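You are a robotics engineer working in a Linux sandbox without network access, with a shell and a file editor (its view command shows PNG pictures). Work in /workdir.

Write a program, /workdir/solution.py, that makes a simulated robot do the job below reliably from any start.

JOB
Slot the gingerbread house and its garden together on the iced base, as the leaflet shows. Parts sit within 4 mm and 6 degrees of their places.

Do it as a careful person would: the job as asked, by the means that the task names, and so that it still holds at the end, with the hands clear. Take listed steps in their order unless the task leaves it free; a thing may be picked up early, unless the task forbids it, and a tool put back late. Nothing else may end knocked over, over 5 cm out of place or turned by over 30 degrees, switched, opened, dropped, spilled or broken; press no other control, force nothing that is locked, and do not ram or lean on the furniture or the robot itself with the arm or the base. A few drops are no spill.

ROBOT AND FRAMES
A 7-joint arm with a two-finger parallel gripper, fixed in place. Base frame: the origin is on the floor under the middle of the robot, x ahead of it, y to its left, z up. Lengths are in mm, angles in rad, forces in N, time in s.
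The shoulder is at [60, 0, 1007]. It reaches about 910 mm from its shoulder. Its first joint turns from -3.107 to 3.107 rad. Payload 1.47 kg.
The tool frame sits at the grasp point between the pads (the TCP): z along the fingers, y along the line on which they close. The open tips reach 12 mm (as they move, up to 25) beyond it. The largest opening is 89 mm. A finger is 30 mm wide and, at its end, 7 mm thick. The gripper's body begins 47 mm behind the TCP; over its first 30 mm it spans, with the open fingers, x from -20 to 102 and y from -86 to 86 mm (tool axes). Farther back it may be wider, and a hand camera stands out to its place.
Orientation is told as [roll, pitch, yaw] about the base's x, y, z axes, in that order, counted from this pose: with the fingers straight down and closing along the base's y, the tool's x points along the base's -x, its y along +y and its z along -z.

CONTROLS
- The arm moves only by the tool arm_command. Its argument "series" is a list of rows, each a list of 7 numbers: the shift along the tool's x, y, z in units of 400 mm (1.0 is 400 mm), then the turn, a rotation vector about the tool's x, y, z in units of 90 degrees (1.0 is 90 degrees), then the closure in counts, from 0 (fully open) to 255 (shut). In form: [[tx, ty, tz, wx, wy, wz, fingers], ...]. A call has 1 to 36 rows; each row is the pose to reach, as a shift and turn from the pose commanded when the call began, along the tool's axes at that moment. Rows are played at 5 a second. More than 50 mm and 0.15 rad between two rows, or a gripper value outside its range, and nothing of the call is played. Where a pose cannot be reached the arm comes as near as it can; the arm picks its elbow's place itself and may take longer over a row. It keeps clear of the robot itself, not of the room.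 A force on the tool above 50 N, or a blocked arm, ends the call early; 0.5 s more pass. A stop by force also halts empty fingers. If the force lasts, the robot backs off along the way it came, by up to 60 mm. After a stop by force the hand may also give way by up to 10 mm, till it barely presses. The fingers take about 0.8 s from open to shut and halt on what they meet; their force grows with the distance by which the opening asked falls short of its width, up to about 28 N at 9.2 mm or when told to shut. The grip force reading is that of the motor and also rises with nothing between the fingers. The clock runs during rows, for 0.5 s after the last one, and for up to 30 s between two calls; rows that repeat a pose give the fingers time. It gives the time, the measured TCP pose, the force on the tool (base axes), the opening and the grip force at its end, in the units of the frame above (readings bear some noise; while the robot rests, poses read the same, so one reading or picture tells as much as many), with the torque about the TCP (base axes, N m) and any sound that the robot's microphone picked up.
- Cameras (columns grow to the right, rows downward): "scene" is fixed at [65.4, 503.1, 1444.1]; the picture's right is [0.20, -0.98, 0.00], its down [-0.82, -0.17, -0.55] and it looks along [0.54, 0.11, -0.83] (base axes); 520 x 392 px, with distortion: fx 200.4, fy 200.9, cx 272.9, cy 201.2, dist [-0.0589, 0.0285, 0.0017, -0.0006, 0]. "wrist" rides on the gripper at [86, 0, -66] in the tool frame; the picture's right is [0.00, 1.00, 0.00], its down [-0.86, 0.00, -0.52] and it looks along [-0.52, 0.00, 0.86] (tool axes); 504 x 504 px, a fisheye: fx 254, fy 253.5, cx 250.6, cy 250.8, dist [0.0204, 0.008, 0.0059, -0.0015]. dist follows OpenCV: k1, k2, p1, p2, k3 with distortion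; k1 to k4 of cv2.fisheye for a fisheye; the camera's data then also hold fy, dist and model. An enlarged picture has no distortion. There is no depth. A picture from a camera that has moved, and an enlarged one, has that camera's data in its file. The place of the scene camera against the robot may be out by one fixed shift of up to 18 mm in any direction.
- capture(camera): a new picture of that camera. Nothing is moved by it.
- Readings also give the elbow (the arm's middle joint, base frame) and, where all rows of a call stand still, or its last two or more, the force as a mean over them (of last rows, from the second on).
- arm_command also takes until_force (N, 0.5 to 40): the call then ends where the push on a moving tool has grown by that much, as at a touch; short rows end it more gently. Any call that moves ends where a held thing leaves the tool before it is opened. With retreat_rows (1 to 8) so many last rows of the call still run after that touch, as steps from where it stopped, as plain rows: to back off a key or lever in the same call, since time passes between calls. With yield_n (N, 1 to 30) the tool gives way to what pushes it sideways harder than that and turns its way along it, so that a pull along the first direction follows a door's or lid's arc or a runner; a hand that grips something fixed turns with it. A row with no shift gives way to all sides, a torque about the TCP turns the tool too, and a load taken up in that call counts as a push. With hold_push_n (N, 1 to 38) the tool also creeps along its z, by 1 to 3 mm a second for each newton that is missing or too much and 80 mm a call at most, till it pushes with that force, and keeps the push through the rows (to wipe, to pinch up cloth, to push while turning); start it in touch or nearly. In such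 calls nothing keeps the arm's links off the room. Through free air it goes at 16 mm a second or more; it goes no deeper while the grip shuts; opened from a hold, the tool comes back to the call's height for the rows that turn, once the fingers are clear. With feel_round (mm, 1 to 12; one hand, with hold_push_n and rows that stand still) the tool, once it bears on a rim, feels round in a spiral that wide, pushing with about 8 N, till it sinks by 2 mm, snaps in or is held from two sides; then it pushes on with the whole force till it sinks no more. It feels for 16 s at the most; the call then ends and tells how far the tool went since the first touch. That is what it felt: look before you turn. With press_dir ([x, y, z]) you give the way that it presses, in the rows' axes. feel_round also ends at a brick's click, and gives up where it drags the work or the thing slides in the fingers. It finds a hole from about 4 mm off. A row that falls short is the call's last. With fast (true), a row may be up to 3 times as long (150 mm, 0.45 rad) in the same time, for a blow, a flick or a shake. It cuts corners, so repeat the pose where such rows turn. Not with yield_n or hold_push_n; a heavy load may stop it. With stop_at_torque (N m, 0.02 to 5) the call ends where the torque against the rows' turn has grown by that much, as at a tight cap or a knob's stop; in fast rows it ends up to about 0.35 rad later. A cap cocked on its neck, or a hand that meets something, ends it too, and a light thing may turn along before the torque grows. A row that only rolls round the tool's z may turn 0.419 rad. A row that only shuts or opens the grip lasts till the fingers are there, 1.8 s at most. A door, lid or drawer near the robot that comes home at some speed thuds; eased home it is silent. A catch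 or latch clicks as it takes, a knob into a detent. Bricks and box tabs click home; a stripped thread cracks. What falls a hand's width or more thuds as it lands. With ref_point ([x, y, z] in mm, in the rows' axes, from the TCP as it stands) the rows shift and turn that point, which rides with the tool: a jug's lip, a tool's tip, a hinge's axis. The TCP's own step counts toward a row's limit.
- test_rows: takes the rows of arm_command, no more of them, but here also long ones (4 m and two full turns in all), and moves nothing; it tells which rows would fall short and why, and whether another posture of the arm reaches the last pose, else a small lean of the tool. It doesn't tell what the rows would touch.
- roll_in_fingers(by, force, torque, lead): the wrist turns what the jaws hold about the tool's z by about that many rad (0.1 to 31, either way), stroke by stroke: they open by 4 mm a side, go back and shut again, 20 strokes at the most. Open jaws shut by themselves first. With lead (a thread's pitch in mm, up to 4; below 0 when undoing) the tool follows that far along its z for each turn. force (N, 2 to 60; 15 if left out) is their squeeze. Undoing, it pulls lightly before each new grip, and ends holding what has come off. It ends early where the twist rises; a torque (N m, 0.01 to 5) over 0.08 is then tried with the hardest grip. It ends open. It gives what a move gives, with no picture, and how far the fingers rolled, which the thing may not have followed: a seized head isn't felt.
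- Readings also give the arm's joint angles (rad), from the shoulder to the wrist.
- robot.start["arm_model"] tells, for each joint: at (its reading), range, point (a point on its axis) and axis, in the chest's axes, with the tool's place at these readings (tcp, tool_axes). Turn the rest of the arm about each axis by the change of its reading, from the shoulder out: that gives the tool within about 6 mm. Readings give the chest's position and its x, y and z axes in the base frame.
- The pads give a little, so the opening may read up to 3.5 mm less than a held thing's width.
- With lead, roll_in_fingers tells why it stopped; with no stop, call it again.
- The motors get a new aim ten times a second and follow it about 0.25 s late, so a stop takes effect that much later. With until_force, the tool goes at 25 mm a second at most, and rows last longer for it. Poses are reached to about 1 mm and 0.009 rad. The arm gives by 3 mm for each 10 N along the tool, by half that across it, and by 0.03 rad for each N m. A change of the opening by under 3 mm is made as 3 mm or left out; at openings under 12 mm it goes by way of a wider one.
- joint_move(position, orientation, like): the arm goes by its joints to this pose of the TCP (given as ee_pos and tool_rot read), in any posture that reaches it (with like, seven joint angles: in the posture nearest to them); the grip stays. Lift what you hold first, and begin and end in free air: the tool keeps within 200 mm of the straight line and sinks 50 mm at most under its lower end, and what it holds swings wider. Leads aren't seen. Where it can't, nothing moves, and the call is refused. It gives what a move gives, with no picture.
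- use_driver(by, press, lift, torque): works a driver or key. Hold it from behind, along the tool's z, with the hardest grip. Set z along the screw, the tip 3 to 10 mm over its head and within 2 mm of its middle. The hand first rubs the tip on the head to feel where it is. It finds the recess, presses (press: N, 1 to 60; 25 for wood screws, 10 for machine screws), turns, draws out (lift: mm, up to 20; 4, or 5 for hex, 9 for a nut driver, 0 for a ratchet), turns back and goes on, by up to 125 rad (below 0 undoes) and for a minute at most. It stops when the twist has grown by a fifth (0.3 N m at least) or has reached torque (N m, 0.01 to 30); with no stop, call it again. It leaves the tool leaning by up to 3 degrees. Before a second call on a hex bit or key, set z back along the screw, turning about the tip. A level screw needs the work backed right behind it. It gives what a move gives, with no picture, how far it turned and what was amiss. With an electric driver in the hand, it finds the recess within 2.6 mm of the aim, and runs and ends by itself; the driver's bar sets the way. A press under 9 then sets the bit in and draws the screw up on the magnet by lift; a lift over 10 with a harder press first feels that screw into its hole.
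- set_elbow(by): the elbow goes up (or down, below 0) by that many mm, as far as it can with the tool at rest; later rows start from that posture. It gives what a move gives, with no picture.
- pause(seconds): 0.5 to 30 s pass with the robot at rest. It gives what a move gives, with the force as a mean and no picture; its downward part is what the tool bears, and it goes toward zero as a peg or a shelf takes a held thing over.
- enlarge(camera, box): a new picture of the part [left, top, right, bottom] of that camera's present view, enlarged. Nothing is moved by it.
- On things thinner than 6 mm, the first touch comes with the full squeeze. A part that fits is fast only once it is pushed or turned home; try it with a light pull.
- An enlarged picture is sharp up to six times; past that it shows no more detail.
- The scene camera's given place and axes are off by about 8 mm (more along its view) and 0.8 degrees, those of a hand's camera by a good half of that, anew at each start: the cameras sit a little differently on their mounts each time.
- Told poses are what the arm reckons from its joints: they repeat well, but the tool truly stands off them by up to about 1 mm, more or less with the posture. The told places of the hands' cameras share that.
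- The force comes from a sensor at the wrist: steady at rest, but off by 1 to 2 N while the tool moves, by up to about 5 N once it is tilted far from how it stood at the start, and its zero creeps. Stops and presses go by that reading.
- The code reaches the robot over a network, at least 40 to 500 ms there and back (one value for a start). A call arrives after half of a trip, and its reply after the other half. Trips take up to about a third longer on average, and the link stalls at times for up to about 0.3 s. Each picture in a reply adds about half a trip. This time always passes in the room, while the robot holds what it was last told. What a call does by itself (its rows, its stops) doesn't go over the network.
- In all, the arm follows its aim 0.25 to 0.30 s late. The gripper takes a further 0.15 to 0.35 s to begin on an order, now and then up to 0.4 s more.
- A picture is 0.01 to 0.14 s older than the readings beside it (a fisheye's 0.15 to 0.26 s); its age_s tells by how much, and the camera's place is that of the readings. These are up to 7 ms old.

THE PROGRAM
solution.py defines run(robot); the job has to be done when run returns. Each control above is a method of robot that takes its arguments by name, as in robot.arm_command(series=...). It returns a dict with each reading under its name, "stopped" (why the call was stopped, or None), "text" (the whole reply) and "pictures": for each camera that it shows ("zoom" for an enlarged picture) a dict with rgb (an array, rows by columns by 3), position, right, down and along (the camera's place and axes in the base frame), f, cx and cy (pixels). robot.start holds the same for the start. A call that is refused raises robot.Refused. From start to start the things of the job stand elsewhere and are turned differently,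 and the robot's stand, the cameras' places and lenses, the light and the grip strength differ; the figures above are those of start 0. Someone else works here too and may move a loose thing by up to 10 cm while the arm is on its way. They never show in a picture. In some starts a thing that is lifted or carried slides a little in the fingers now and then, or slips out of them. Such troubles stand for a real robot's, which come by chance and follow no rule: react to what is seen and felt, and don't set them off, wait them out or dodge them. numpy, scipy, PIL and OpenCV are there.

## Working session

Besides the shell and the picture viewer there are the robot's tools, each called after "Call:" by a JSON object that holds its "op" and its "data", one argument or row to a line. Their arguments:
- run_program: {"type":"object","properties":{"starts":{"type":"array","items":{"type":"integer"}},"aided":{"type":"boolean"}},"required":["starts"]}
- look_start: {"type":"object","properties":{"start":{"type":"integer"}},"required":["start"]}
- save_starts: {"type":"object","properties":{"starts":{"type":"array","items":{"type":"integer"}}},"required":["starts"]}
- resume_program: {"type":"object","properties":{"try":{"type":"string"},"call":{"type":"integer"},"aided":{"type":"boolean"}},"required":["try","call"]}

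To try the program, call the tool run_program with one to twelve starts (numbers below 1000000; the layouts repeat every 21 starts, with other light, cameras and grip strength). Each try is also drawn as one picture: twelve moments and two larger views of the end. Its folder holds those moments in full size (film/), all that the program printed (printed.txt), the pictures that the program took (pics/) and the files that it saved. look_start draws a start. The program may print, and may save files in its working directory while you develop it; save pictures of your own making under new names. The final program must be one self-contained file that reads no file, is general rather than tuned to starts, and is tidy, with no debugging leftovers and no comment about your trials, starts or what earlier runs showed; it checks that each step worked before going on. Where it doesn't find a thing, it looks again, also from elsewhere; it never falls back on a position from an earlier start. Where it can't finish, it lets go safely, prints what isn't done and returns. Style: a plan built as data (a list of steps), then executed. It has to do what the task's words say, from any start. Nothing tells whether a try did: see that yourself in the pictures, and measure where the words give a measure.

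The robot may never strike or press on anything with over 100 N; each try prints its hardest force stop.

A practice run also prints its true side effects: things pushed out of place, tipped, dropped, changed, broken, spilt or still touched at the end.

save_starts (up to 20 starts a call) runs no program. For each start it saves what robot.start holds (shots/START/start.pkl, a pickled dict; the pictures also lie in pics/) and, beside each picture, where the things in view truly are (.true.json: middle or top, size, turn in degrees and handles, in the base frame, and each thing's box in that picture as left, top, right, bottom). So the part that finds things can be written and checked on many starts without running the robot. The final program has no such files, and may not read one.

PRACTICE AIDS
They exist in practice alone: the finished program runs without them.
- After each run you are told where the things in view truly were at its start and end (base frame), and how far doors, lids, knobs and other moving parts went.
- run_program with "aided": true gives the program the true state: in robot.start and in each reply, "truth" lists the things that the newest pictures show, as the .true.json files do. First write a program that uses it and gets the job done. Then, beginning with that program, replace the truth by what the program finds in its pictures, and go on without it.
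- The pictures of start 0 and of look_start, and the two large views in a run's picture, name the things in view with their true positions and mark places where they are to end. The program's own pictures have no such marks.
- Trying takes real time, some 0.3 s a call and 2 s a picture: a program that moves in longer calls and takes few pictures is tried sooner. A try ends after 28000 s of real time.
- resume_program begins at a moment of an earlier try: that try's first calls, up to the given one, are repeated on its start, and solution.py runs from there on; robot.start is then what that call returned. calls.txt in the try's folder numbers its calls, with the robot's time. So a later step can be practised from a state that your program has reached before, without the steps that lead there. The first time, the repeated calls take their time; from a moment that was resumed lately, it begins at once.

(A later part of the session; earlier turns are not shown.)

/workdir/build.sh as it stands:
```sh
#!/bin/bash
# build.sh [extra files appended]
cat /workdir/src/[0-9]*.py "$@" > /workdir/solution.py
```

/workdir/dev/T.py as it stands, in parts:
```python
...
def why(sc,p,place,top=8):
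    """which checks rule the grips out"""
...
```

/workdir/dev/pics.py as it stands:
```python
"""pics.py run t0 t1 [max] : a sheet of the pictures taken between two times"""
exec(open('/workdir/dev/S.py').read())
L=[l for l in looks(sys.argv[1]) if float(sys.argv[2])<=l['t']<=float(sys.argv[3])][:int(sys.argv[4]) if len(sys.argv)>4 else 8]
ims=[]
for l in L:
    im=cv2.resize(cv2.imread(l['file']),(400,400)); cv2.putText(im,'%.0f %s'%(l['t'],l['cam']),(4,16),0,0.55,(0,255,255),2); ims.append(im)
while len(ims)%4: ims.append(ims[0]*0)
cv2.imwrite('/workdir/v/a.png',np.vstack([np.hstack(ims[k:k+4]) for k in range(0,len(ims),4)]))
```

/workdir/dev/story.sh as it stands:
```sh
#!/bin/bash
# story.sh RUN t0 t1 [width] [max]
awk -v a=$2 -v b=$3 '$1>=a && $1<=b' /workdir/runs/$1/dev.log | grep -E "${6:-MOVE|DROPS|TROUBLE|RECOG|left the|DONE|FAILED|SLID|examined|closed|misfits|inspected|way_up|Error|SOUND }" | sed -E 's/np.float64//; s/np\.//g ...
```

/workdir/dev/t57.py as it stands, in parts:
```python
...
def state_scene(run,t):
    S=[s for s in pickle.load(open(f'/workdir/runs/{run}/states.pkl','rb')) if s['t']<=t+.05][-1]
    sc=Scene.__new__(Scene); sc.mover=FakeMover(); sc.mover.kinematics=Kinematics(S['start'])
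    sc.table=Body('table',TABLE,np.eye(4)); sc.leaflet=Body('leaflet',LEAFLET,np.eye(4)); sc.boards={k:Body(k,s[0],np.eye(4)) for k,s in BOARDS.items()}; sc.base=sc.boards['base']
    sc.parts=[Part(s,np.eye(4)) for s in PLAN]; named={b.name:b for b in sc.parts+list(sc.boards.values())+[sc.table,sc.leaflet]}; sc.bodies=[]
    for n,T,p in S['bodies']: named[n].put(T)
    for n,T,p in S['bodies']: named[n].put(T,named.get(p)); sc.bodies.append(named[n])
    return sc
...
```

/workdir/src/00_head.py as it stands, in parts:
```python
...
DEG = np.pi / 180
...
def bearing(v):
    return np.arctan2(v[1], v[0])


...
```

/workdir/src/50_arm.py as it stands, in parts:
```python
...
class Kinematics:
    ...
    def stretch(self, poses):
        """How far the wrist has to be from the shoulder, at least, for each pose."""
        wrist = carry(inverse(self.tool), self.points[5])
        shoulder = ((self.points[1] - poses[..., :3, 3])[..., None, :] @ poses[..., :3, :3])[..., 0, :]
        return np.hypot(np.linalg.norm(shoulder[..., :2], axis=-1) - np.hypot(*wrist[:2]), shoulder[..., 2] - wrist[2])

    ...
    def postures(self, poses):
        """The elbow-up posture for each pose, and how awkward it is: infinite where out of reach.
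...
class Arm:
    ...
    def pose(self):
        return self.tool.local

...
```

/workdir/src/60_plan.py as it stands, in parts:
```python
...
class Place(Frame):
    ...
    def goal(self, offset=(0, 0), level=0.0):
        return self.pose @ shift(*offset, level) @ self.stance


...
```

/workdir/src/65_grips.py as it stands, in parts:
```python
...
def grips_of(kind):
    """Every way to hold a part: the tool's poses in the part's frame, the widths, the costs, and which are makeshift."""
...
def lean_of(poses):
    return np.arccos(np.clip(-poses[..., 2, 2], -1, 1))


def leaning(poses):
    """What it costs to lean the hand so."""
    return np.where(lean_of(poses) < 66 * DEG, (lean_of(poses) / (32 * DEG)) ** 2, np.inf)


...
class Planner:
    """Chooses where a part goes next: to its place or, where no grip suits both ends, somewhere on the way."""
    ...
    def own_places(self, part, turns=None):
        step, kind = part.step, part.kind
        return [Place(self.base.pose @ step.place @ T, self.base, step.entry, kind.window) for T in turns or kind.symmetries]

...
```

```bash
cd /workdir; dev/story.sh 045_start104 0 1500 140 110
```

```text
 0.0 DROPS [1, 10, 13, 14]
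 76.8 RECOGNISE (True_, False_) [406. 268. 768.] [383.3 280.3 754.1] [-0.96 0.26 -0.14] 
 92.1 RECOGNISE (True_, True_) [383. 280. 754.] [400.8 262.5 769.4] [0. 0. 1.] 
 107.7 examined True [ 217.4 -226.1 -12.2 -0.2 0. -175.1] 
 132.9 closed 5.6 F 10.7 joints [ 0.96 0.7 0.45 1.66 -0.37 0.88 -1.05]
 143.9 MOVE left side wall
 156.9 closed 5.2 F 19.8 joints [ 0.9 0.76 0.43 1.5 -0.18 0.86 -1.06]
 186.9 examined True [-0.4 -0.1 0.3 -0.1 -0. -0.1] 
 186.9 DONE left side wall [ 0. -0. 0. 0. 0. 0.] rounds 1
 186.9 MOVE right side wall
 203.8 closed 5.6 F 19.6 joints [ 1.26 0.98 0.23 1.07 -0.07 1.01 -0.95]
 210.1 SOUND ['heard: thud']
 213.5 STOP INJECTED drop, left the tool [-0.7, 0.0, 0.5] w 2.0
 213.5 TROUBLE the arm didn't get through
 227.5 examined False [-0. 0. 0. -0. -0. -0.] 
 242.7 RECOGNISE (True_, True_) [438. 489. 768.] [505.2 434. 763.6] [-0. -1. -0.01] 
 260.1 examined True [ 4.1 -15. 12. -89.9 -5.6 5.6] 
 262.5 misfits base []
 266.2 misfits tray ['left candy cane', 'right candy cane']
 274.1 examined True [-247.6 58.3 -2.8 1.7 -0.9 -178.3] 
 274.1 inspected left candy cane False
 284.0 examined True [239.7 -55.4 -2.9 0.3 1.1 5.5] 
 284.0 inspected right candy cane False
 309.8 closed 58.8 F 11.7 joints [ 0.66 0.73 0.14 1.54 -0.13 0.87 -0.08]
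 309.8 way_up [ 0. 0. 30.]
 326.4 examined True [108.9 27.9 12. -70.9 -66.8 66.8] 
 351.7 closed 58.4 F 11.8 joints [-0.03 0.9 0.51 1.63 0.61 1.19 -2.29]
 351.7 way_up [ 0. 0. 30.]
 479.7 STOP  10: LEFT [0.7, -0.7, -0.2] w 53.2
 479.7 TROUBLE the arm didn't get through
 498.8 RECOGNISE (True_, True_) [436. 370. 768.] [291.7 389.2 755.7] [0.22 0.97 0.06] 
 521.9 examined True [-187.3 136.3 2.9 87.3 -0.1 20.4] 
 524.6 misfits base []
 528.1 misfits rack ['right dark tree half']
 542.9 examined True [-539.9 -33.4 -3.2 -1.2 -0.4 0.3] 
 542.9 inspected right dark tree half False
 569.9 closed 58.8 F 11.6 joints [ 0.83 0.97 0.34 1.26 -0.24 1.78 -2.95]
 569.9 way_up [ 0. 0. 30.]
 873.8 examined True [134.6 -91. 56.4 69.2 -69.2 68.5] 
 903.9 closed 5.6 F 9.8 joints [ 1.64 0.38 -0.59 2.08 0.3 0.76 1.63]
 906.6 closed 5.6 F 19.7 joints [ 1.64 0.38 -0.59 2.08 0.3 0.76 1.63]
 906.6 way_up [-4.93 0. 29.59]
 931.9 examined True [-134.5 92.4 56.6 -69.3 -69.3 -69.2] 
 961.2 closed 5.6 F 19.9 joints [ 1.64 0.38 -0.6 2.07 0.31 0.77 1.62]
 961.2 way_up [ 4.93 0. 29.59]
 988.2 examined True [133.5 -92.6 56.8 69.2 -69.3 69.1] 
1017.3 closed 5.6 F 19.8 joints [ 1.66 0.39 -0.61 2.07 0.31 0.77 1.63]
1017.3 way_up [-4.93 0. 29.59]
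1044.6 examined True [134.3 -92.2 56.3 69.3 -69.2 69. ] 
1073.4 closed 5.6 F 19.9 joints [ 1.66 0.39 -0.61 2.08 0.31 0.76 1.63]
1073.4 way_up [-4.93 0. 29.59]
1099.0 examined True [133.3 -91.6 56.3 69.3 -69.2 69. ] 
1128.7 closed 5.6 F 20.4 joints [ 1.65 0.38 -0.61 2.08 0.32 0.76 1.61]
1128.7 way_up [-0. -4.93 29.59]
1156.1 examined True [134.3 -93. 56.4 69.3 -69.3 69.1] 
1186.4 closed 5.6 F 20.5 joints [ 1.67 0.39 -0.62 2.06 0.32 0.78 1.62]
1186.4 way_up [ 0. 0. 30.]
1212.3 examined True [-134.2 91.9 56.4 -69.2 -69.4 -69.2] 
1212.3 FAILED right side wall
1212.3 MOVE door
1228.0 closed 6.0 F 19.8 joints [ 1.57 0.5 -0.01 1.9 0. 0.74 -0.83]
1277.9 examined True [-0.2 0.4 -0.3 0.2 -0.1 0.6] 
1277.9 DONE door [ 0. 0. -0. 0. -0. 0.] rounds 1
1277.9 MOVE snowman
1298.2 closed 24.4 F 17.3 joints [ 1.27 0.23 -0.6 2.38 0.24 0.58 2.21]
1298.2 way_up [ 0. 0. 30.]
1387.4 examined True [-0.3 -0.4 1.1 -1.3 0. 0.1] 
1387.4 DONE snowman [-0. -0. -0. -0. -0. -0.] rounds 1
1387.4 MOVE left dark tree half
1404.4 closed 5.2 F 20.2 joints [ 1.12 0.71 0.3 1.7 0.51 0.54 -1.47]
1442.6 examined True [-0.4 0.3 -0.3 -0. 0.2 0.1] 
1442.6 DONE left dark tree half [ 0. 0. 0. -0. 0. 0.] rounds 1
1442.6 MOVE right dark tree half
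1458.5 closed 5.2 F 19.9 joints [ 1.59 0.95 -0.12 1.16 0.28 0.95 2.13]
1465.1 STOP INJECTED drop, left the tool [0.8, 0.2, -0.4] w 2.0
1465.1 TROUBLE the arm didn't get through
1481.0 RECOGNISE (True_, True_) [199. 647. 768.] [142.9 680.7 792.8] [0. 0. 1.] 
```

```bash
cd /workdir; dev/story.sh 045_start104 284 935 170 130 "grip|PROBE|SOUNDED|TROUBLE|held|STOP|UNTANG|closed|examined"
```

```text
 284.0 examined True [239.7 -55.4 -2.9 0.3 1.1 5.5] 
 284.0 grip None 0.0s
 284.0 grip None 0.0s
 284.0 grip None 0.2s
 284.0 grip None 0.0s
 284.0 grip None 0.1s
 284.0 grip None 0.0s
 284.0 grip None 0.2s
 284.0 grip None 0.0s
 284.0 grip None 0.1s
 284.0 grip (([ 0., -18., 31.]), ([-1., 0., -0.]), 'lean 0 0 cost 6.2', 'w', (62.0), 'to', ([ 75., -38., 0.])) 0.1s
 284.0 grip None 0.8s
 284.0 grip (([ 0., -18., 31.]), ([-1., 0., -0.]), 'lean 0 0 cost 6.2', 'w', (62.0), 'to', ([ 75., -38., 0.])) 0.1s
 284.0 grip None 0.9s
 284.0 grip (([ 0., -18., 31.]), ([-1., 0., -0.]), 'lean 0 0 cost 6.2', 'w', (62.0), 'to', ([ 75., -38., 0.])) 0.1s
 284.0 grip None 0.9s
 284.0 grip (([ 0., -18., 31.]), ([-1., 0., -0.]), 'lean 0 0 cost 6.2', 'w', (62.0), 'to', ([ 75., -38., 0.])) 0.1s
 284.0 grip (([ 10., -22., 31.]), ([-0.6, -0.8, -0. ]), 'lean 55 35 cost 17.6', 'w', (62.0), 'to', ([ 78., -94., -9.])) 1.0s
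 284.0 grip (([ 0., -18., 31.]), ([-1., 0., -0.]), 'lean 0 0 cost 6.2', 'w', (62.0), 'to', ([ 75., -38., 0.])) 0.1s
 284.0 grip None 0.3s
 284.0 grip (([ 0., -18., 31.]), ([-1., 0., -0.]), 'lean 0 0 cost 6.2', 'w', (62.0), 'to', ([ 75., -38., 0.])) 0.1s
 284.0 grip (([ 33., -21., 31.]), ([-0.5, -0.9, -0. ]), 'lean 60 30 cost 15.8', 'w', (62.0), 'to', ([ 78., -94., -9.])) 0.3s
 284.0 grip (([ 0., -18., 31.]), ([-1., 0., -0.]), 'lean 0 0 cost 6.2', 'w', (62.0), 'to', ([ 75., -38., 0.])) 0.1s
 284.0 grip None 0.2s
 284.0 grip (([ 0., -18., 31.]), ([1., 0., 0.]), 'lean 0 0 cost 8.3', 'w', (62.0), 'to', ([ 75., -38., 0.])) 0.1s
 284.0 grip None 0.0s
 284.0 grip (([ 0., -18., 31.]), ([-1., 0., -0.]), 'lean 0 0 cost 6.2', 'w', (62.0), 'to', ([ -0., -75., 0.])) 0.1s
 284.0 grip None 0.0s
 284.0 grip (([ 0., -18., 31.]), ([-1., 0., -0.]), 'lean 0 0 cost 6.2', 'w', (62.0), 'to', ([ -0., -75., 0.])) 0.1s
 284.0 grip None 0.0s
 284.0 grip (([ 0., -18., 31.]), ([-1., 0., -0.]), 'lean 0 0 cost 6.2', 'w', (62.0), 'to', ([ -0., -75., 0.])) 0.1s
 284.0 grip None 0.0s
 284.0 grip (([ 0., -18., 31.]), ([-1., 0., -0.]), 'lean 0 0 cost 6.3', 'w', (62.0), 'to', ([ -0., -75., 0.])) 0.1s
 284.0 grip None 0.1s
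 284.0 grip (([ 0., -18., 31.]), ([-1., 0., -0.]), 'lean 0 0 cost 6.3', 'w', (62.0), 'to', ([ -0., -75., 0.])) 0.1s
 284.0 grip None 0.1s
 284.0 grip (([ 0., -18., 31.]), ([-1., 0., -0.]), 'lean 0 0 cost 6.3', 'w', (62.0), 'to', ([ -0., -75., 0.])) 0.1s
 284.0 grip None 0.2s
 284.0 grip (([ 0., -18., 31.]), ([-1., 0., -0.]), 'lean 0 0 cost 6.3', 'w', (62.0), 'to', ([ -0., -75., 0.])) 0.1s
 284.0 grip None 0.1s
 284.0 grip (([ 0., -18., 31.]), ([1., 0., 0.]), 'lean 0 0 cost 8.3', 'w', (62.0), 'to', ([ -0., -75., 0.])) 0.1s
 284.0 grip None 0.0s
 284.0 grip (([ 0., -18., 31.]), ([-1., 0., -0.]), 'lean 0 0 cost 6.2', 'w', (62.0), 'to', ([-100., -75., 0.])) 0.1s
 284.0 grip None 0.0s
 284.0 grip (([ 0., -18., 31.]), ([-1., 0., -0.]), 'lean 0 0 cost 6.2', 'w', (62.0), 'to', ([-100., -75., 0.])) 0.1s
 284.0 grip None 0.1s
 284.0 grip (([ 0., -18., 31.]), ([-1., 0., -0.]), 'lean 0 0 cost 6.2', 'w', (62.0), 'to', ([-100., -75., 0.])) 0.1s
 284.0 grip None 0.0s
 309.8 closed 58.8 F 11.7 joints [ 0.66 0.73 0.14 1.54 -0.13 0.87 -0.08]
 326.4 examined True [108.9 27.9 12. -70.9 -66.8 66.8] 
 326.4 grip None 0.0s
 326.4 grip None 0.2s
 326.4 grip (([ 37., -20., 31.]), ([-0.4, -0.9, -0. ]), 'lean 65 25 cost 25.9', 'w', (62.0), 'to', ([-78., -94., -9.])) 0.4s
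 326.4 grip None 3.0s
 326.4 grip None 0.1s
 326.4 grip (([ 12., -21., 31.]), ([-0.5, -0.9, -0. ]), 'lean 60 30 cost 15.7', 'w', (62.0), 'to', ([-78., -94., -9.])) 0.1s
 326.4 grip None 2.8s
 326.4 grip None 0.1s
 326.4 grip None 0.3s
 326.4 grip None 0.1s
 326.4 grip (([ 33., -21., 31.]), ([-0.5, -0.9, -0. ]), 'lean 60 30 cost 15.7', 'w', (62.0), 'to', ([ 78., -94., -9.])) 0.1s
 326.4 grip None 3.0s
 351.7 closed 58.4 F 11.8 joints [-0.03 0.9 0.51 1.63 0.61 1.19 -2.29]
 361.0 held [ 134.44 -155.43 84.34 -71.15 -69.34 -67.56] IH [-0.4 -0.9 -0. -1.3 1.3 -0.4] w 58.4 
 364.4 held [ 134.15 -152.9 70.12 -70.83 -68.34 -67.96] IH [-0.1 -0.3 -0. -2. 2.7 -0.7] w 58.4 
 370.9 PROBE [0. 0.] at [ 0.13 -0.34 11.42 0.07 0. -0.04] F [-0.72 -0.13 2.9 ] end 2.5
 391.2 held [-143.31 153.39 71.72 70.88 -63.6 67.53] IH [ 0.2 0.1 -3.1 -0.1 -2.1 0.6] w 58.4 
 406.9 SOUNDED True IH [ 0.2 0.1 -3.1 -0.1 -2.1 0.6]
 408.4 held [-142.42 154.44 73.78 69.29 -69.29 69.05] IH [ 0.2 0.2 -3.1 -0.1 -2.1 0.4] w 58.4 
 415.2 PROBE [0. 0.] at [ 0.24 -0.56 7.5 0.03 -0.06 0.15] F [1.13 0.12 5. ] end -0.7
 435.4 SOUNDED False IH [ 0.2 0.2 -3.1 -0.1 -2.1 0.4]
 436.9 held [-140.81 154.32 72.76 68.24 -69.89 68.19] IH [ 0.3 -0. -3.1 -0.1 -2.3 -1.1] w 58.4 
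 445.6 PROBE [0.7 0.7] at [0.69 0.82 7.09 0.12 0.08 0.32] F [ 0.14 -0.14 2.4 ] end -1.2
 447.3 held [ 135.55 -154.62 69.44 -68.2 -70.44 -68.53] IH [ 0.2 -0.1 -3.2 -0.3 -2.8 -0. ] w 58.4 
 455.9 PROBE [ 0.8 -1.6] at [ 0.34 -1.45 7.07 0.31 0.18 -0.31] F [-0.29 -0.14 2. ] end 2.5
 457.5 held [-132.11 154.72 69.3 68.59 -69.61 68.82] IH [ 0.2 -0.3 -3.2 -0.4 -2.5 -0.4] w 58.4 
 466.1 PROBE [0.7 1.9] at [ 0.49 1.64 7.15 -0.12 0.17 -0.06] F [-0.21 0.07 1.8 ] end 2.0
 467.9 held [ 135.96 -154.79 69.28 -69.04 -69.39 -69.29] IH [ 0.2 -0.2 -3.2 -0.5 -2.7 -0.2] w 58.4 
 474.7 PROBE [0.9 0.1] at [ 1.01 0.3 7.13 0.12 0.09 -0.35] F [-0.51 -0.63 1.6 ] end 0.7
 476.4 held [ 134.13 -155.44 68.56 -68.68 -68.89 -69.16] IH [ 0.2 0.1 -3.2 -0. -2.4 0.4] w 58.4 
 479.7 STOP  10: LEFT [0.7, -0.7, -0.2] w 53.2
 479.7 TROUBLE the arm didn't get through
 521.9 examined True [-187.3 136.3 2.9 87.3 -0.1 20.4] 
 542.9 examined True [-539.9 -33.4 -3.2 -1.2 -0.4 0.3] 
 542.9 grip None 0.0s
 542.9 grip None 0.0s
 542.9 grip (([ 8., 16., 31.]), ([-0.5, 0.9, -0. ]), 'lean 47 30 cost 14.3', 'w', (62.0), 'to', ([-78., -94., -9.])) 0.1s
 542.9 grip None 3.4s
 542.9 grip None 0.1s
 542.9 grip None 0.5s
 542.9 grip None 0.0s
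 542.9 grip (([ 8., 17., 31.]), ([-0.6, 0.8, -0. ]), 'lean 42 35 cost 14.0', 'w', (62.0), 'to', ([ 78., -94., -9.])) 0.1s
 542.9 grip None 3.3s
 542.9 grip None 0.1s
 542.9 grip None 0.4s
 569.9 closed 58.8 F 11.6 joints [ 0.83 0.97 0.34 1.26 -0.24 1.78 -2.95]
 581.2 held [134.44 -92.93 82.74 67.93 -69.14 69.34] IH [-0.7 -0.8 -0. -0.7 0. -0.9] w 58.8 
 584.4 held [134.99 -92.1 70.12 68.18 -69.74 67.56] IH [-0.4 -0.7 -0. -0.7 0.3 -2.4] w 58.8 
 590.6 PROBE [0. 0.] at [-0.06 0.36 10.24 0.13 -0.09 -0.09] F [ 0. -0. 2.8] end -0.9
 609.7 held [-128.21 91.57 73.39 -68.01 -70.79 -67.37] IH [ 3. -0.4 -2.3 -0.1 0.4 -0.3] w 58.8 
 626.1 SOUNDED True IH [ 3. -0.4 -2.3 -0.1 0.4 -0.3]
 627.6 held [-125.62 91.9 73.48 -68.73 -69.58 -69.12] IH [ 3.2 -0.4 -2.3 -0. 0.4 0.2] w 58.8 
 636.5 PROBE [0. 0.] at [-0.36 0.69 7.3 0.03 0.12 -0.24] F [0.5 0.06 2.2 ] end -2.3
 655.1 SOUNDED False IH [ 3.2 -0.4 -2.3 -0. 0.4 0.2]
 656.6 held [-126.73 91.6 72.74 -69.34 -69.31 -69.24] IH [ 3.4 -0.3 -2.3 0.1 0.3 0.4] w 58.8 
 664.7 PROBE [ 0. -0.6] at [-0.19 -0.08 6.93 -0.08 -0.06 -0.01] F [ 0.13 -0.71 4.4 ] end 0.4
 666.6 held [-134.73 91.85 68.62 -69.61 -69.04 -68.81] IH [ 3.6 -0.3 -2.3 0.2 -0.1 0.4] w 58.8 
 680.0 PROBE [ 0. -1.2] at [ 0.07 -0.99 6.68 -0.05 -0.16 0.21] F [-0.14 0.14 2.4 ] end 0.9
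 681.9 held [-135.08 91.81 69.23 -69.4 -69.36 -68.97] IH [ 3.7 -0.3 -2.3 0.3 -0.3 0.4] w 58.8 
 689.0 PROBE [ 0. -2.] at [-0.14 -1.81 6.98 -0.05 0.11 -0.09] F [ 0.07 -0.21 2.8 ] end 0.3
 690.7 held [136.13 -91.84 69.01 69.21 -69.24 69.21] IH [ 3.8 -0.3 -2.3 0.4 -0.2 0.4] w 58.8 
 698.9 PROBE [0.2 1.7] at [ 0.42 2.42 6.38 -0.06 0. -0.16] F [-0.35 0.22 2.3 ] end 2.4
 700.8 held [132.03 -91.5 68.9 69.47 -69.11 69.23] IH [ 3.8 -0.4 -2.3 0.4 -0.1 0.6] w 58.8 
 709.0 PROBE [0.3 1.4] at [ 0.26 1.6 6.42 0.06 -0.22 0.18] F [-0.36 -0.49 4. ] end 2.1
 729.2 SOUNDED False IH [ 3.8 -0.4 -2.3 0.4 -0.1 0.6]
 730.7 held [-126.08 92.15 72.78 -69.26 -69.22 -69.21] IH [ 3.8 -0.4 -2.3 0.6 -0.3 0.7] w 58.8 
 738.9 PROBE [ 0. -2.8] at [ 0.15 -2.65 6.29 -0.08 -0.16 0.16] F [ 0. -0. 3.1] end 1.0
 740.7 held [-136.46 92.27 69.22 -69.74 -69.13 -68.97] IH [ 3.8 -0.4 -2.3 0.9 -0.6 0.6] w 58.8 
 750.6 PROBE [ 0.6 -0.4] at [ 0.54 -0.33 6.14 0.02 -0.06 -0.35] F [0.07 0.07 1.7 ] end 0.7
 752.5 held [-134.68 91.65 69.75 -69.88 -69.08 -69.03] IH [ 3.9 -0.4 -2.3 1.2 -1. 0.7] w 58.8 
 762.5 PROBE [-0.1 -3.6] at [ 0.12 -3.02 5.81 0.11 -0.1 -0.09] F [-0.42 0.01 3. ] end 2.5
 782.8 held [124.36 -92.37 72.34 69.95 -67.19 66.71] IH [ 2.5 -0.6 0.2 0.8 1.9 0. ] w 58.8 
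 798.0 SOUNDED True IH [ 2.5 -0.6 0.2 0.8 1.9 0. ]
 799.4 held [125.79 -91.65 72.95 68.9 -69.17 69.34] IH [ 2.6 -0.6 0.2 0.8 2.1 -0.2] w 58.8 
 811.5 PROBE [0. 0.] at [-0.08 0.15 7.95 -0.16 0.26 -0.03] F [ 0.21 -0.08 2.7 ] end -0.1
 813.2 held [-134. 91.96 69.29 -69.42 -68.8 -68.93] IH [ 2.6 -0.5 0.2 1. 1.7 -0.1] w 58.8 
 823.8 PROBE [ 0. -1.] at [-1.13 -0.38 7.75 0.09 0.19 0.11] F [0.44 0.56 1.8 ] end -1.6
 843.7 SOUNDED False IH [ 2.6 -0.5 0.2 1. 1.7 -0.1]
 845.2 held [126.55 -92.05 73.23 69.04 -69.29 69.21] IH [ 2.8 -0.5 0.2 0.8 1.7 -0.1] w 58.8 
 852.0 PROBE [0. 1.3] at [ 0.04 1.67 7.59 -0.01 0.03 -0.14] F [0.22 0.35 2.5 ] end -1.5
```

```bash
cd /workdir; cat dev/T.py; ./build.sh; cat > /tmp/a.py <<'E'
exec(open('/workdir/dev/T.py').read())
sc=state_scene('045_start104',873.8)
p=sc.parts[1]
print(p.middle, sc.base.position, bearing(sc.base.pose[:,0])/DEG)
pl=Planner(sc)
for place in pl.own_places(p):
    why(sc,p,place)
E
python3 /tmp/a.py; python3 dev/pics.py 045_start104 873 880 4
```

```text
exec(open('/workdir/dev/t57.py').read().split("if __name__")[0])
def why(sc,p,place,top=8):
    """which checks rule the grips out"""
    K=sc.mover.kinematics; grips,widths,own,poor=grips_of(p.kind); others=[b for b in sc.bodies if b is not p]
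    for w in np.unique(widths):
        g=grips[widths==w]; c=own[widths==w]; H=hand(gap_for(w))[1]; ends=(p.pose,place.goal()); loose=(p.parent is None,place.parent is None); n=[len(g)]
        checks=[('lean',lambda g:sum(leaning(T@g) for T in ends)),('strain',lambda g:sum(K.strain(np.array([T@g,shift(z=25)@T@g,T@g@shift(z=-45)])).max(0) for T in ends))]
        for nm,T,l in zip('AB',ends,loose):
            checks+=[('stub'+nm,lambda g,T=T,l=l:stubbing(T@g,w,others,0 if l else 1.5))]
        for nm,T,l in zip('AB',ends,loose):
            checks+=[('room'+nm,lambda g,T=T,l=l:crowding(clearance(H,shift(z=3*l)@T@g,others,6))),('post'+nm,lambda g,T=T:K.postures(T@g)[1]),('post2'+nm,lambda g,T=T:0*K.postures(T@g@shift(z=-45))[1].clip(0,1)+np.where(K.postures(T@g@shift(z=-45))[1]<np.inf,0,np.inf)),('back'+nm,lambda g,T=T:crowding(2*np.minimum(clearance(H,T@g@shift(z=-22),others,3),clearance(H,T@g@shift(z=-45),others,3))))]
        out=['w%.0f %d'%(w,len(g))]
        for nm,f in checks:
            if not len(g): break
            if nm.startswith('room') and len(g)>1200: k=np.argsort(c)[:1200]; g,c=g[k],c[k]
            c=c+f(g); g,c=g[c<np.inf],c[c<np.inf]; out.append('%s %d'%(nm,len(g)))
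        print('  ',', '.join(out), 'best %.1f'%c.min() if len(c) else '')
[312.46 433.76 808.52] [433.35 448.16 761.19] -43.958489822515276
   w6 27803, lean 3356, strain 0 
   w62 2772, lean 0 
   w6 27803, lean 3356, strain 3356, stubA 2644, stubB 1828, roomA 1113, postA 1113, post2A 1113, backA 1112, roomB 962, postB 0 
   w62 2772, lean 0 
```

```bash
cd /workdir; cat src/50_arm.py
```

```text
# ---------------------------------------------------------------------------------------------
# The arm
# ---------------------------------------------------------------------------------------------

FINGERS_DOWN = pose(np.diag([-1.0, 1.0, -1.0]))


class Trouble(Exception):
    """A step didn't go as planned."""


class Kinematics:
    """Forward and inverse kinematics, for many postures at once."""

    def __init__(self, start):
        model = start["arm_model"]
        chest = pose(np.array(start["chest axes"]).T, start["chest position"])
        self.zero = np.array(model["at"])
        self.low, self.high = np.array(model["range"]).T + [[0.15], [-0.15]]
        self.low[0], self.high[0] = -2.3, 2.3
        self.points = carry(chest, model["point"])
        self.axes = unit(np.array(model["axis"]) @ chest[:3, :3].T)
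        self.tool = pose(Rotation.from_matrix(chest[:3, :3] @ np.array(model["tool_axes"]).T).as_matrix(),
                         carry(chest, model["tcp"]))

    def forward(self, joints):
        """The tool's pose in each posture, and a point on each joint's axis with its direction."""
        turns = Rotation.from_rotvec((self.axes * (joints - self.zero)[..., None]).reshape(-1, 3))
        turns = turns.as_matrix().reshape(-1, 7, 3, 3)
        R, t = np.tile(np.eye(3), (len(joints), 1, 1)), np.zeros((len(joints), 3))
        points, axes = [], []
        for k in range(7):
            points.append(R @ self.points[k] + t)
            axes.append(R @ self.axes[k])
            R = R @ turns[:, k]
            t = points[-1] - R @ self.points[k]
        moves = np.tile(np.eye(4), (len(joints), 1, 1))
        moves[:, :3, :3], moves[:, :3, 3] = R, t
        return moves @ self.tool, np.stack(points, 1), np.stack(axes, 1)

    def solve(self, poses, joints):
        """Postures for the poses, found from the given ones, and by how much each misses."""
        for k in range(30):
            tools, points, axes = self.forward(joints)
            tcp = tools[:, :3, 3]
            turns = Rotation.from_matrix(poses[:, :3, :3] @ tools[:, :3, :3].transpose(0, 2, 1)).as_rotvec()
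            error = np.concatenate([poses[:, :3, 3] - tcp, 200 * turns], 1)
            miss = np.linalg.norm(error, axis=1)
            loose = ((joints > self.low) & (joints < self.high)) | (k % 4 == 0)
            J = np.concatenate([np.cross(axes, tcp[:, None] - points), 200 * axes], 2)
            J *= (loose * (1, 1, 0.3, 1, 1, 1, 1))[..., None]
            damped = J.transpose(0, 2, 1) @ J + (20 + 5 * miss)[:, None, None] * np.eye(6)
            step = (J @ np.linalg.solve(damped, error[..., None]))[..., 0] * (1, 1, 0.3, 1, 1, 1, 1)
            step *= np.minimum(1, 0.6 / (np.abs(step).max(1, keepdims=True) + 1e-9))
            joints = np.clip(joints + step, self.low, self.high)
        return joints, miss

    def outward(self, point):
        return unit((point - self.points[1]) * (1, 1, 0))

    def swivel(self, joints):
        """How far the elbow is swung away from its highest place."""
        shoulder, elbow, wrist = self.forward(joints[None])[1][0, 1::2]
        upright, arm = (unit(np.cross(wrist - shoulder, v)) for v in (Z, elbow - shoulder))
        return np.arccos(np.clip(upright @ arm, -1, 1))

    def stretch(self, poses):
        """How far the wrist has to be from the shoulder, at least, for each pose."""
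        wrist = carry(inverse(self.tool), self.points[5])
        shoulder = ((self.points[1] - poses[..., :3, 3])[..., None, :] @ poses[..., :3, :3])[..., 0, :]
        return np.hypot(np.linalg.norm(shoulder[..., :2], axis=-1) - np.hypot(*wrist[:2]), shoulder[..., 2] - wrist[2])

    def strain(self, poses):
        """What it costs to reach that far, or that near: infinite where out of reach."""
        stretch = self.stretch(poses)
        cost = 4 * ramp(stretch, 610, 645) ** 2 + 10 * ramp(-stretch, -340, -210) ** 2
        return np.where((stretch > 210) & (stretch < 642), cost, np.inf)

    def postures(self, poses):
        """The elbow-up posture for each pose, and how awkward it is: infinite where out of reach.

        A wrist that is all but straight may flip over, so such poses count as out of reach.
        """
        poses = np.reshape(poses, (-1, 4, 4))
        seeds = np.tile([0, 0.3, 0, 1.6, 0, 1.2, 0], (len(poses), 3, 1))
        seeds[..., 0] = bearing(self.outward(poses[:, :3, 3]).T)[:, None]
        seeds[..., 6] = (-2.1, 0, 2.1)
        joints, miss = self.solve(poses.repeat(3, 0), seeds.reshape(-1, 7))
        awkward = (2 * ramp(np.abs(joints[:, 6]), 2.5, 2.9) + 7 * ramp(-joints[:, 5], -0.6, -0.15) ** 2
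                   + 4 * ramp(np.abs(joints[:, 4]), 1.0, 2.0) + joints[:, 2] ** 2)
        sound = (miss < 2) & (joints[:, 5] > 0.15) & (np.abs(joints[:, 4]) < 2)
        awkward = np.where(sound, awkward, np.inf).reshape(-1, 3) + self.strain(poses)[:, None]
        return joints.reshape(-1, 3, 7)[np.arange(len(poses)), awkward.argmin(1)], awkward.min(1)


def tool_turn(yaw, lean=0.0, towards=0.0):
    """The tool with its camera side to the bearing yaw and its fingers leaning towards another."""
    return turn((np.sin(towards), -np.cos(towards), 0), lean) @ turn(Z, yaw + np.pi) @ FINGERS_DOWN


def yaw_and_lean(T):
    """Splits the tool's turn into a yaw and a lean that follows it, as a rotation vector."""
    lean = unit(np.cross(-Z, T[:3, 2])) * np.arccos(np.clip(-T[2, 2], -1, 1))
    return bearing((turn(lean, -1) @ T)[:3, 0]), lean


def steps_through(poses, step, swing):
    """The poses after the first, filled in and thinned out to even steps of at most that size."""
    moves = np.array([between(A, B) for A, B in zip(poses, poses[1:])])
    sizes = np.maximum(np.linalg.norm(moves[:, :3], axis=1) / step, np.linalg.norm(moves[:, 3:], axis=1) / swing)
    ends = np.cumsum(sizes + 1e-9)
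    steps = []
    for along in np.linspace(0, ends[-1], int(np.ceil(ends[-1])) + 1)[1:]:
        k = min(np.searchsorted(ends, along), len(ends) - 1)
        steps.append(poses[k] @ twist(moves[k] * (1 - (ends[k] - along) / (sizes[k] + 1e-9))))
    return steps


class Arm:
    """Commands the robot and keeps its latest readings.

    Rows count from the pose last commanded, about which the readings scatter. That pose, the aim,
    is reckoned from the rows sent and from the mean of the readings since the last long move. The
    hand camera's pictures tell the tool's pose a little differently, and all poses go by them.
    """

    def __init__(self, robot):
        self.robot, self.kinematics, self.tool = robot, Kinematics(robot.start), Frame(np.eye(4))
        self.offset = np.eye(4)
        self.take(robot.start)
        self.closure = self.counts(self.opening)

    @property
    def pose(self):
        return self.tool.local

    def take(self, reply, aim=None):
        angles, position = reply["tool_rot"], reply["ee_pos"]
        self.reading = pose(Rotation.from_euler("xyz", angles).as_matrix(), position) @ FINGERS_DOWN
        self.tool.local = self.reading @ self.offset
        self.wrench = np.array([reply["ft_force"], 1000 * np.array(reply["ft_torque"])])
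        self.joints, self.opening = np.array(reply["joint angles"]), reply["gripper_width"]
        self.stopped, self.grip_force = reply.get("stopped"), reply["grip_force"]
        if aim is None or self.stopped or apart(aim, self.aim)[0] > 20 or apart(aim, self.pose)[0] > 2:
            self.aim, self.readings = self.pose, 1
        else:
            self.readings = min(self.readings + 1, 4)
            self.aim = aim @ twist(between(aim, self.pose) / self.readings)

    def sighted(self, T):
        """Takes up the tool's pose as a picture tells it."""
        offset = inverse(self.reading) @ T
        self.aim, self.offset, self.tool.local = self.aim @ inverse(self.offset) @ offset, offset, T

    @staticmethod
    def counts(opening):
        return int(np.interp(opening, [0, 22.4, 30, 47.3, 88.8], [255, 190, 170, 120, 0]))

    def send(self, poses, **options):
        """One call with a row for each pose. Tells whether nothing stopped it."""
        scale = np.r_[[400] * 3, [np.pi / 2] * 3]
        rows = [(between(self.aim, T) / scale).tolist() + [self.closure] for T in poses]
        self.take(self.robot.arm_command(series=rows, **options), poses[-1])
        return not self.stopped

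    def follow(self, poses, step=36.0, swing=0.12, **options):
        """Goes through the poses and comes to rest. Tells whether it got to the last one."""
        poses = list(poses)
        while poses:
            poses = steps_through([self.aim] + poses, step, swing)
            far = [apart(self.aim, T)[1] > 2.6 or apart(self.aim, T)[0] > 395 for T in poses[:34]] + [True]
            rows, poses = poses[:far.index(True)], poses[far.index(True):]
            if not self.send(rows + rows[-1:] * (0 if poses else 2), **options):
                return False
            if apart(self.pose, rows[-1])[0] > 8:
                return False
        return True

    def settle(self, T, away):
        """Goes to a pose close by. The arm ignores tiny steps, so it comes to it from a little way off."""
        aside = shift(*(2.5 * away)) @ T @ turn(T[:3, :3].T @ away, 1.25 * DEG)
        return self.send(steps_through([self.aim, aside], 8, 0.05) + [aside, T, T, T])

    def fingers(self, opening):
        self.closure = self.counts(opening)
        aim, readings = self.aim, self.readings
        if self.send([aim]):
            self.aim, self.readings = aim, readings

    def pinch(self, width, squeeze, force=13):
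        """Closes the fingers by the squeeze past a width, and anew, more tightly, till they press with about that force."""
        self.fingers(width - squeeze)
        for _ in range(2):
            if self.holds(width) and self.grip_force < force - 3:
                squeeze += (force - self.grip_force) / 2.6
                self.fingers(width + 2)
                self.fingers(width - squeeze)

    def holds(self, width):
        """Tells whether the fingers press on something of about that width."""
        return self.grip_force > 1 and max(3, width - 4.5) < self.opening < width + 2.5 and "left" not in str(self.stopped)

    def raise_elbow(self):
        with suppress(self.robot.Refused):
            self.take(self.robot.set_elbow(by=300))

    def is_tangled(self):
        joints = self.joints
        return joints[5] < 0.1 or np.abs(joints[[0, 4]]).max() > 2.45 or self.kinematics.swivel(joints) > 1.1

    def jump(self, T, joints):
        """Goes to the pose by the joints. Tells whether it got there."""
        angles = Rotation.from_matrix((T @ FINGERS_DOWN)[:3, :3]).as_euler("xyz")
        try:
            self.take(self.robot.joint_move(position=T[:3, 3].tolist(), orientation=angles.tolist(),
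                                            like=joints.tolist()))
        except self.robot.Refused:
            return False
        return apart(self.pose, T)[0] < 5

    def sweep(self, start, goal, windings):
        """Poses round the robot from the start to the goal, with whole turns added to the tool's yaw."""
        centre = self.kinematics.points[1] * (1, 1, 0)
        ends = []
        for T in (start, goal):
            x, y, z = T[:3, 3] - centre
            yaw, lean = yaw_and_lean(T)
            ends.append([np.hypot(x, y), np.arctan2(y, x), z, yaw, *lean])
        ends[1][3] = ends[0][3] + wrap(ends[1][3] - ends[0][3]) + 2 * np.pi * windings
        return [spot(*(centre + (radius * np.cos(angle), radius * np.sin(angle), z))) @ turn(lean, 1) @ tool_turn(yaw)
                for radius, angle, z, yaw, *lean in np.linspace(*ends, 25)]

    def windings(self, goal, joints):
        """The whole turns to add to the tool's yaw, so that the wrist ends as in that posture."""
        yaws = np.unwrap([yaw_and_lean(T)[0] for T in self.kinematics.forward(np.linspace(self.joints, joints, 30))[0]])
        return round((yaws[-1] - yaws[0] - wrap(yaw_and_lean(goal)[0] - yaw_and_lean(self.pose)[0])) / (2 * np.pi))
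```

```bash
cd /workdir; cat > /tmp/a.py <<'E'
exec(open('/workdir/dev/T.py').read())
sc=state_scene('045_start104',873.8)
p=sc.parts[1]
pl=Planner(sc); K=sc.mover.kinematics
print(K.low,K.high)
grips,widths,own,poor=grips_of(p.kind)
print(p.pose)
for place in pl.own_places(p):
    g=grips[widths==6]; A=p.pose@g; B=place.goal()@g
    ok=(leaning(A)+leaning(B)<np.inf); g,A,B=g[ok],A[ok],B[ok]
    print(place.goal()[:3,3], place.goal()[:3,0])
    lb=np.round(lean_of(B)/DEG/10)*10
    for l in np.unique(lb):
      for s in (1,-1):
        m=np.flatnonzero((lb==l)&(np.sign(B[:,2,0])==s))
        if not len(m): continue
        k=m[len(m)//2]
        j,c=K.postures(B[k]); ja,ca=K.postures(A[k])
        print(l,s,len(m),'dirB',B[k,:3,2].round(2),'stretch',K.stretch(B[k]).round(),'post',c.round(1),j.round(2),'A',ca.round(1), 'n ok',np.isfinite(K.postures(B[m[:60]])[1]).sum())
E
python3 /tmp/a.py
```

```text
[-2.3  -1.87 -2.9   0.1  -2.9  -1.51 -2.9 ] [2.3  1.91 2.9  3.01 2.9  2.96 2.9 ]
[[ -0.01   0.7   -0.71 334.6 ]
 [ -0.     0.71   0.7  412.06]
 [  1.     0.01  -0.   808.59]
 [  0.     0.     0.     1.  ]]
[493.52 445.7  752.23] [ 0.69  0.72 -0.  ]
30.0 1 517 dirB [-0.35 -0.36 -0.87] stretch 689.0 post [inf] [[ 0.78  1.46  1.38  0.1  -1.31  2.07 -2.9 ]] A [0.] n ok 60
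30.0 -1 487 dirB [-0.35 -0.36 -0.87] stretch 693.0 post [inf] [[ 0.8   1.4  -0.04  0.24  0.03  2.   -0.01]] A [0.] n ok 43
40.0 1 454 dirB [-0.45 -0.46 -0.77] stretch 742.0 post [inf] [[ 0.77  1.5   1.22  0.1  -1.14  2.21 -2.9 ]] A [0.] n ok 0
40.0 -1 432 dirB [-0.45 -0.46 -0.77] stretch 746.0 post [inf] [[ 0.8   1.52 -0.04  0.1   0.03  2.12 -0.01]] A [0.] n ok 0
50.0 1 402 dirB [-0.53 -0.55 -0.64] stretch 792.0 post [inf] [[ 0.76  1.56  0.93  0.1  -0.85  2.24 -2.9 ]] A [0.] n ok 0
50.0 -1 384 dirB [-0.53 -0.55 -0.64] stretch 792.0 post [inf] [[ 0.8   1.51 -0.04  0.1   0.03  2.23 -0.01]] A [0.] n ok 0
60.0 1 346 dirB [-0.6  -0.62 -0.5 ] stretch 834.0 post [inf] [[ 0.76  1.55  0.56  0.1  -0.47  2.32 -2.9 ]] A [0.] n ok 0
60.0 -1 334 dirB [-0.6  -0.62 -0.5 ] stretch 834.0 post [inf] [[ 0.81  1.38 -0.04  0.33  0.02  2.15 -0.02]] A [0.] n ok 0
[493.52 445.7  752.23] [-0.69 -0.72  0.  ]
30.0 1 517 dirB [ 0.35  0.36 -0.87] stretch 426.0 post [inf] [[ 0.94  0.47 -0.1   2.1   0.35  0.05 -0.29]] A [0.] n ok 10
30.0 -1 487 dirB [ 0.35  0.36 -0.87] stretch 422.0 post [inf] [[ 0.69  0.47  0.08  2.13 -0.3   0.02 -2.9 ]] A [0.] n ok 20
40.0 1 454 dirB [ 0.45  0.46 -0.77] stretch 390.0 post [inf] [[ 0.52  0.54  0.44  2.19  0.76 -0.35 -0.79]] A [0.] n ok 0
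40.0 -1 432 dirB [ 0.45  0.46 -0.77] stretch 390.0 post [inf] [[ 0.91  0.56 -0.17  2.25 -0.26 -0.38 -2.87]] A [0.] n ok 0
50.0 1 402 dirB [ 0.53  0.55 -0.64] stretch 377.0 post [inf] [[ 0.86  0.53 -0.06  2.01  2.9   0.27 -2.9 ]] A [0.] n ok 0
50.0 -1 384 dirB [ 0.53  0.55 -0.64] stretch 368.0 post [inf] [[ 1.01  0.6  -0.26  2.34 -0.17 -0.66 -2.9 ]] A [0.] n ok 0
60.0 1 346 dirB [ 0.6   0.62 -0.5 ] stretch 368.0 post [inf] [[ 0.92  0.46 -0.15  2.17  2.9   0.54 -2.9 ]] A [0.] n ok 0
60.0 -1 334 dirB [ 0.6   0.62 -0.5 ] stretch 361.0 post [inf] [[ 1.06  0.7  -0.31  2.37 -0.1  -0.96 -2.9 ]] A [0.] n ok 0
```

```bash
cd /workdir; dev/story.sh 045_start104 1460 3400 130 70 "MOVE|TROUBLE|RECOG|left the|DONE|FAILED|SLID|closed|Error|SOUND "; echo; dev/story.sh 045_start114 0 1500 140 80
```

```text
1465.1 STOP INJECTED drop, left the tool [0.8, 0.2, -0.4] w 2.0
1465.1 TROUBLE the arm didn't get through
1481.0 RECOGNISE (True_, True_) [199. 647. 768.] [142.9 680.7 792.8] [0. 0. 1.] 
1523.5 closed 5.2 F 20.4 joints [ 1.3 0.97 0.26 1.09 -0.24 1.1 -0.84]
1555.3 DONE right dark tree half [ 0. 0. 0. -0. 0. 0.] rounds 3
1555.3 MOVE left light tree half
1576.0 closed 5.6 F 19.8 joints [ 1.39 0.74 0.05 1.46 -0.04 0.94 2.2 ]
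1616.1 DONE left light tree half [-0. 0. 0. 0. -0. 0.] rounds 1
1616.1 MOVE right light tree half
1632.5 closed 5.6 F 19.9 joints [ 1.26 0.65 0.09 1.66 -0.07 0.84 2.15]
1672.2 DONE right light tree half [ 0. 0. 0. -0. -0. 0.] rounds 1
1672.2 MOVE left candy cane
1693.4 closed 8.0 F 21.3 joints [ 0.59 0.3 -0.05 2.23 -0.58 0.58 1.74]
1695.7 SOUND ['heard: thud']
1702.6 STOP INJECTED drop, left the tool [0.9, 0.3, -0.6] w 0.0
1702.6 TROUBLE the arm didn't get through
1721.0 RECOGNISE (True_, True_) [459. 320. 768.] [450.7 358.1 767.4] [-0.92 0.19 0.35] 
1759.6 SLIDE plan (([ 0., 22., -9.]), 'presses', 'lean 20')
1801.4 RECOGNISE (True_, True_) [426. 362. 768.] [452.6 356.5 766.4] [-0.94 0.03 0.33] 
1849.1 SLID [452. 357. 767.] vain 1
1849.1 SLIDE plan (([ 6., 6., 13.]), 'pushes', 'lean 0')
1895.0 RECOGNISE (True_, True_) [454. 373. 768.] [453.9 365.3 767. ] [-0.86 0.39 0.31] 
1925.8 SLID [454. 365. 770.] vain 0
1941.8 closed 8.0 F 20.2 joints [ 0.63 0.96 0.04 1.09 0.2 1.52 -0.42]
2011.5 DONE left candy cane [-0.43 0. 0.02 -0. 5.5 -0. ] rounds 5
2011.5 MOVE right candy cane
2024.4 closed 8.0 F 20.7 joints [ 0.36 0.39 0. 2.08 -0.23 0.61 -1.9 ]
2033.0 STOP INJECTED drop, left the tool [0.7, 0.4, -0.3] w 0.0
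2033.0 TROUBLE the arm didn't get through
2069.3 RECOGNISE (True_, True_) [463. 317. 768.] [441.3 363.8 763.8] [-0.09 -1. -0.01] 
2170.1 closed 8.0 F 20.6 joints [ 0.55 0.47 0.26 1.99 -0.18 0.7 1.4 ]
2208.6 closed 8.0 F 20.9 joints [-0.53 0.95 0.3 1.48 0.78 1.37 -2.37]
2267.9 closed 8.0 F 20.5 joints [ 0.84 0.44 -0. 1.97 -0.01 0.73 2.42]
2356.5 DONE right candy cane [-0.43 0. 0.02 -0. 5.5 -0. ] rounds 5
2356.5 MOVE left fence
2376.6 closed 5.2 F 20.0 joints [ 1.39 0.89 0.33 1.27 -0.59 1.47 2.63]
2384.8 SOUND ['heard: thud']
2387.6 STOP  11: LEFT [0.9, 0.1, -0.1] w 5.6
2387.6 TROUBLE the arm didn't get through
2427.5 RECOGNISE (True_, True_) [256. 474. 768.] [287.9 376.4 741.3] [ 0. -1. 0.01] 
2503.2 MOVE left candy cane
2519.6 closed 8.0 F 21.1 joints [ 0.66 0.43 0.21 2. 0.26 0.74 -1.78]
2739.0 TROUBLE the left candy cane won't go in
2916.5 DONE left candy cane [-0.43 -0. 0.02 -0. 5.5 -0. ] rounds 7
2916.5 MOVE left fence
2966.6 closed 66.4 F 10.0 joints [ 0.14 0.41 0.84 2.38 -0.59 0.56 -2.7 ]
3021.8 closed 66.4 F 11.5 joints [-1.06 -0.52 2.45 2.08 0.52 0.71 -0.36]
3070.7 closed 66.4 F 11.4 joints [-1.1 -0.5 2.49 2.09 0.47 0.7 -0.84]
3075.9 TROUBLE the arm didn't get through
3129.2 closed 66.4 F 11.4 joints [-1.18 -0.47 2.58 2.09 0.4 0.68 -0.29]
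3180.3 closed 66.4 F 10.9 joints [-1.24 -0.46 2.64 2.09 0.35 0.68 -0.76]
3230.7 closed 66.0 F 11.6 joints [-1.14 -0.48 2.54 2.09 0.43 0.69 -0.3 ]
3282.6 closed 66.4 F 10.6 joints [-1.21 -0.46 2.62 2.09 0.38 0.68 -0.78]

 0.0 DROPS [1, 2, 3, 7]
 74.0 RECOGNISE (True_, True_) [742. 52. 768.] [730.1 62.4 769.1] [-0.01 0.01 1. ] 
 90.4 examined True [ 20.5 411.8 -12.1 -0.2 -0. -178. ] 
 90.4 MOVE left side wall
 114.2 closed 5.6 F 13.2 joints [ 0.88 0.76 0.46 1.52 -0.26 0.81 -0.62]
 154.6 examined True [-0. 0.7 0.1 0.1 0.1 0. ] 
 154.6 DONE left side wall [ 0. 0. 0. 0. 0. -0.] rounds 1
 154.6 MOVE right side wall
 169.9 closed 5.2 F 27.0 joints [ 1.15 1.03 0.33 1.06 -0.07 0.79 -0.68]
 176.3 STOP INJECTED drop, left the tool [-0.8, 1.5, -0.6] w 2.0
 176.3 TROUBLE the arm didn't get through
 194.7 RECOGNISE (True_, True_) [290. 612. 768.] [283.4 673.1 788.2] [ 0. -0.44 0.9 ] 
 207.2 examined True [-319.4 111.5 10.8 -28.1 2.4 -11.1] 
 210.4 misfits base []
 214.3 misfits rack ['back gable']
 224.6 examined True [ -92.5 -343.8 -2.4 -5.5 -4.8 79.1] 
 224.6 inspected back gable False
 224.6 SLIDE plan None
 224.6 TROUBLE no grip suits the right side wall
 263.6 RECOGNISE (True_, True_) [283. 673. 768.] [283.3 673.3 788.3] [ 0. -0.45 0.89] 
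 282.7 examined True [-319.3 113.2 10.6 -29.5 1.9 -11.6] 
 285.4 misfits base []
 289.3 misfits rack []
 289.3 SLIDE plan (([24., 13., 7.]), 'pushes', 'lean 20')
 354.4 RECOGNISE (True_, True_) [309. 658. 768.] [288.7 657.6 790.3] [0. 0.25 0.97] 
 373.7 examined True [ 303.2 -115.9 8.2 13.9 -1.8 -20.5] 
 376.5 misfits base []
 379.7 misfits rack []
 379.7 SLID [288. 659. 790.] vain 0
 396.7 closed 5.2 F 26.4 joints [ 1. 0.82 0.11 1.25 0.23 1.13 -0.84]
 396.7 way_up [-13.42 0. 26.83]
 431.4 examined True [ 0.3 0.2 0.5 -0.1 -0. -0.1] 
 431.4 DONE right side wall [ 0. -0. -0. 0. 0. -0.] rounds 6
 431.4 MOVE door
 447.1 closed 6.0 F 26.7 joints [ 1.41 0.75 0.21 1.49 -0.18 0.91 -0.33]
 456.7 STOP INJECTED drop, left the tool [0.2, -0.2, -0.3] w 6.0
 456.7 TROUBLE the arm didn't get through
 472.3 examined True [ 0.4 0.2 0.1 -0.1 0. -0.9] 
 472.3 DONE door [ 0. 0. 0. 0. -0. 0.] rounds 1
 472.3 MOVE back gable
 488.0 closed 5.6 F 26.1 joints [ 1.27 0.82 -0.16 1.31 0.51 0.84 2. ]
 500.4 STOP INJECTED drop, left the tool [-1.1, 0.2, 0.2] w 5.2
 566.4 TROUBLE the back gable won't go in
 641.7 TROUBLE the back gable won't go in
 716.4 TROUBLE the back gable won't go in
 790.3 TROUBLE the back gable won't go in
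 866.1 TROUBLE the back gable won't go in
 943.7 TROUBLE the back gable won't go in
1022.9 TROUBLE the back gable won't go in
1098.1 TROUBLE the back gable won't go in
1174.4 TROUBLE the back gable won't go in
1249.4 TROUBLE the back gable won't go in
1328.3 TROUBLE the back gable won't go in
1403.7 TROUBLE the back gable won't go in
1407.8 FAILED back gable
1430.8 TROUBLE the arm didn't get through
1440.8 MOVE front gable
1454.9 closed 5.6 F 26.6 joints [ 1.19 1.13 0.13 0.83 0.34 0.83 -0.96]
```

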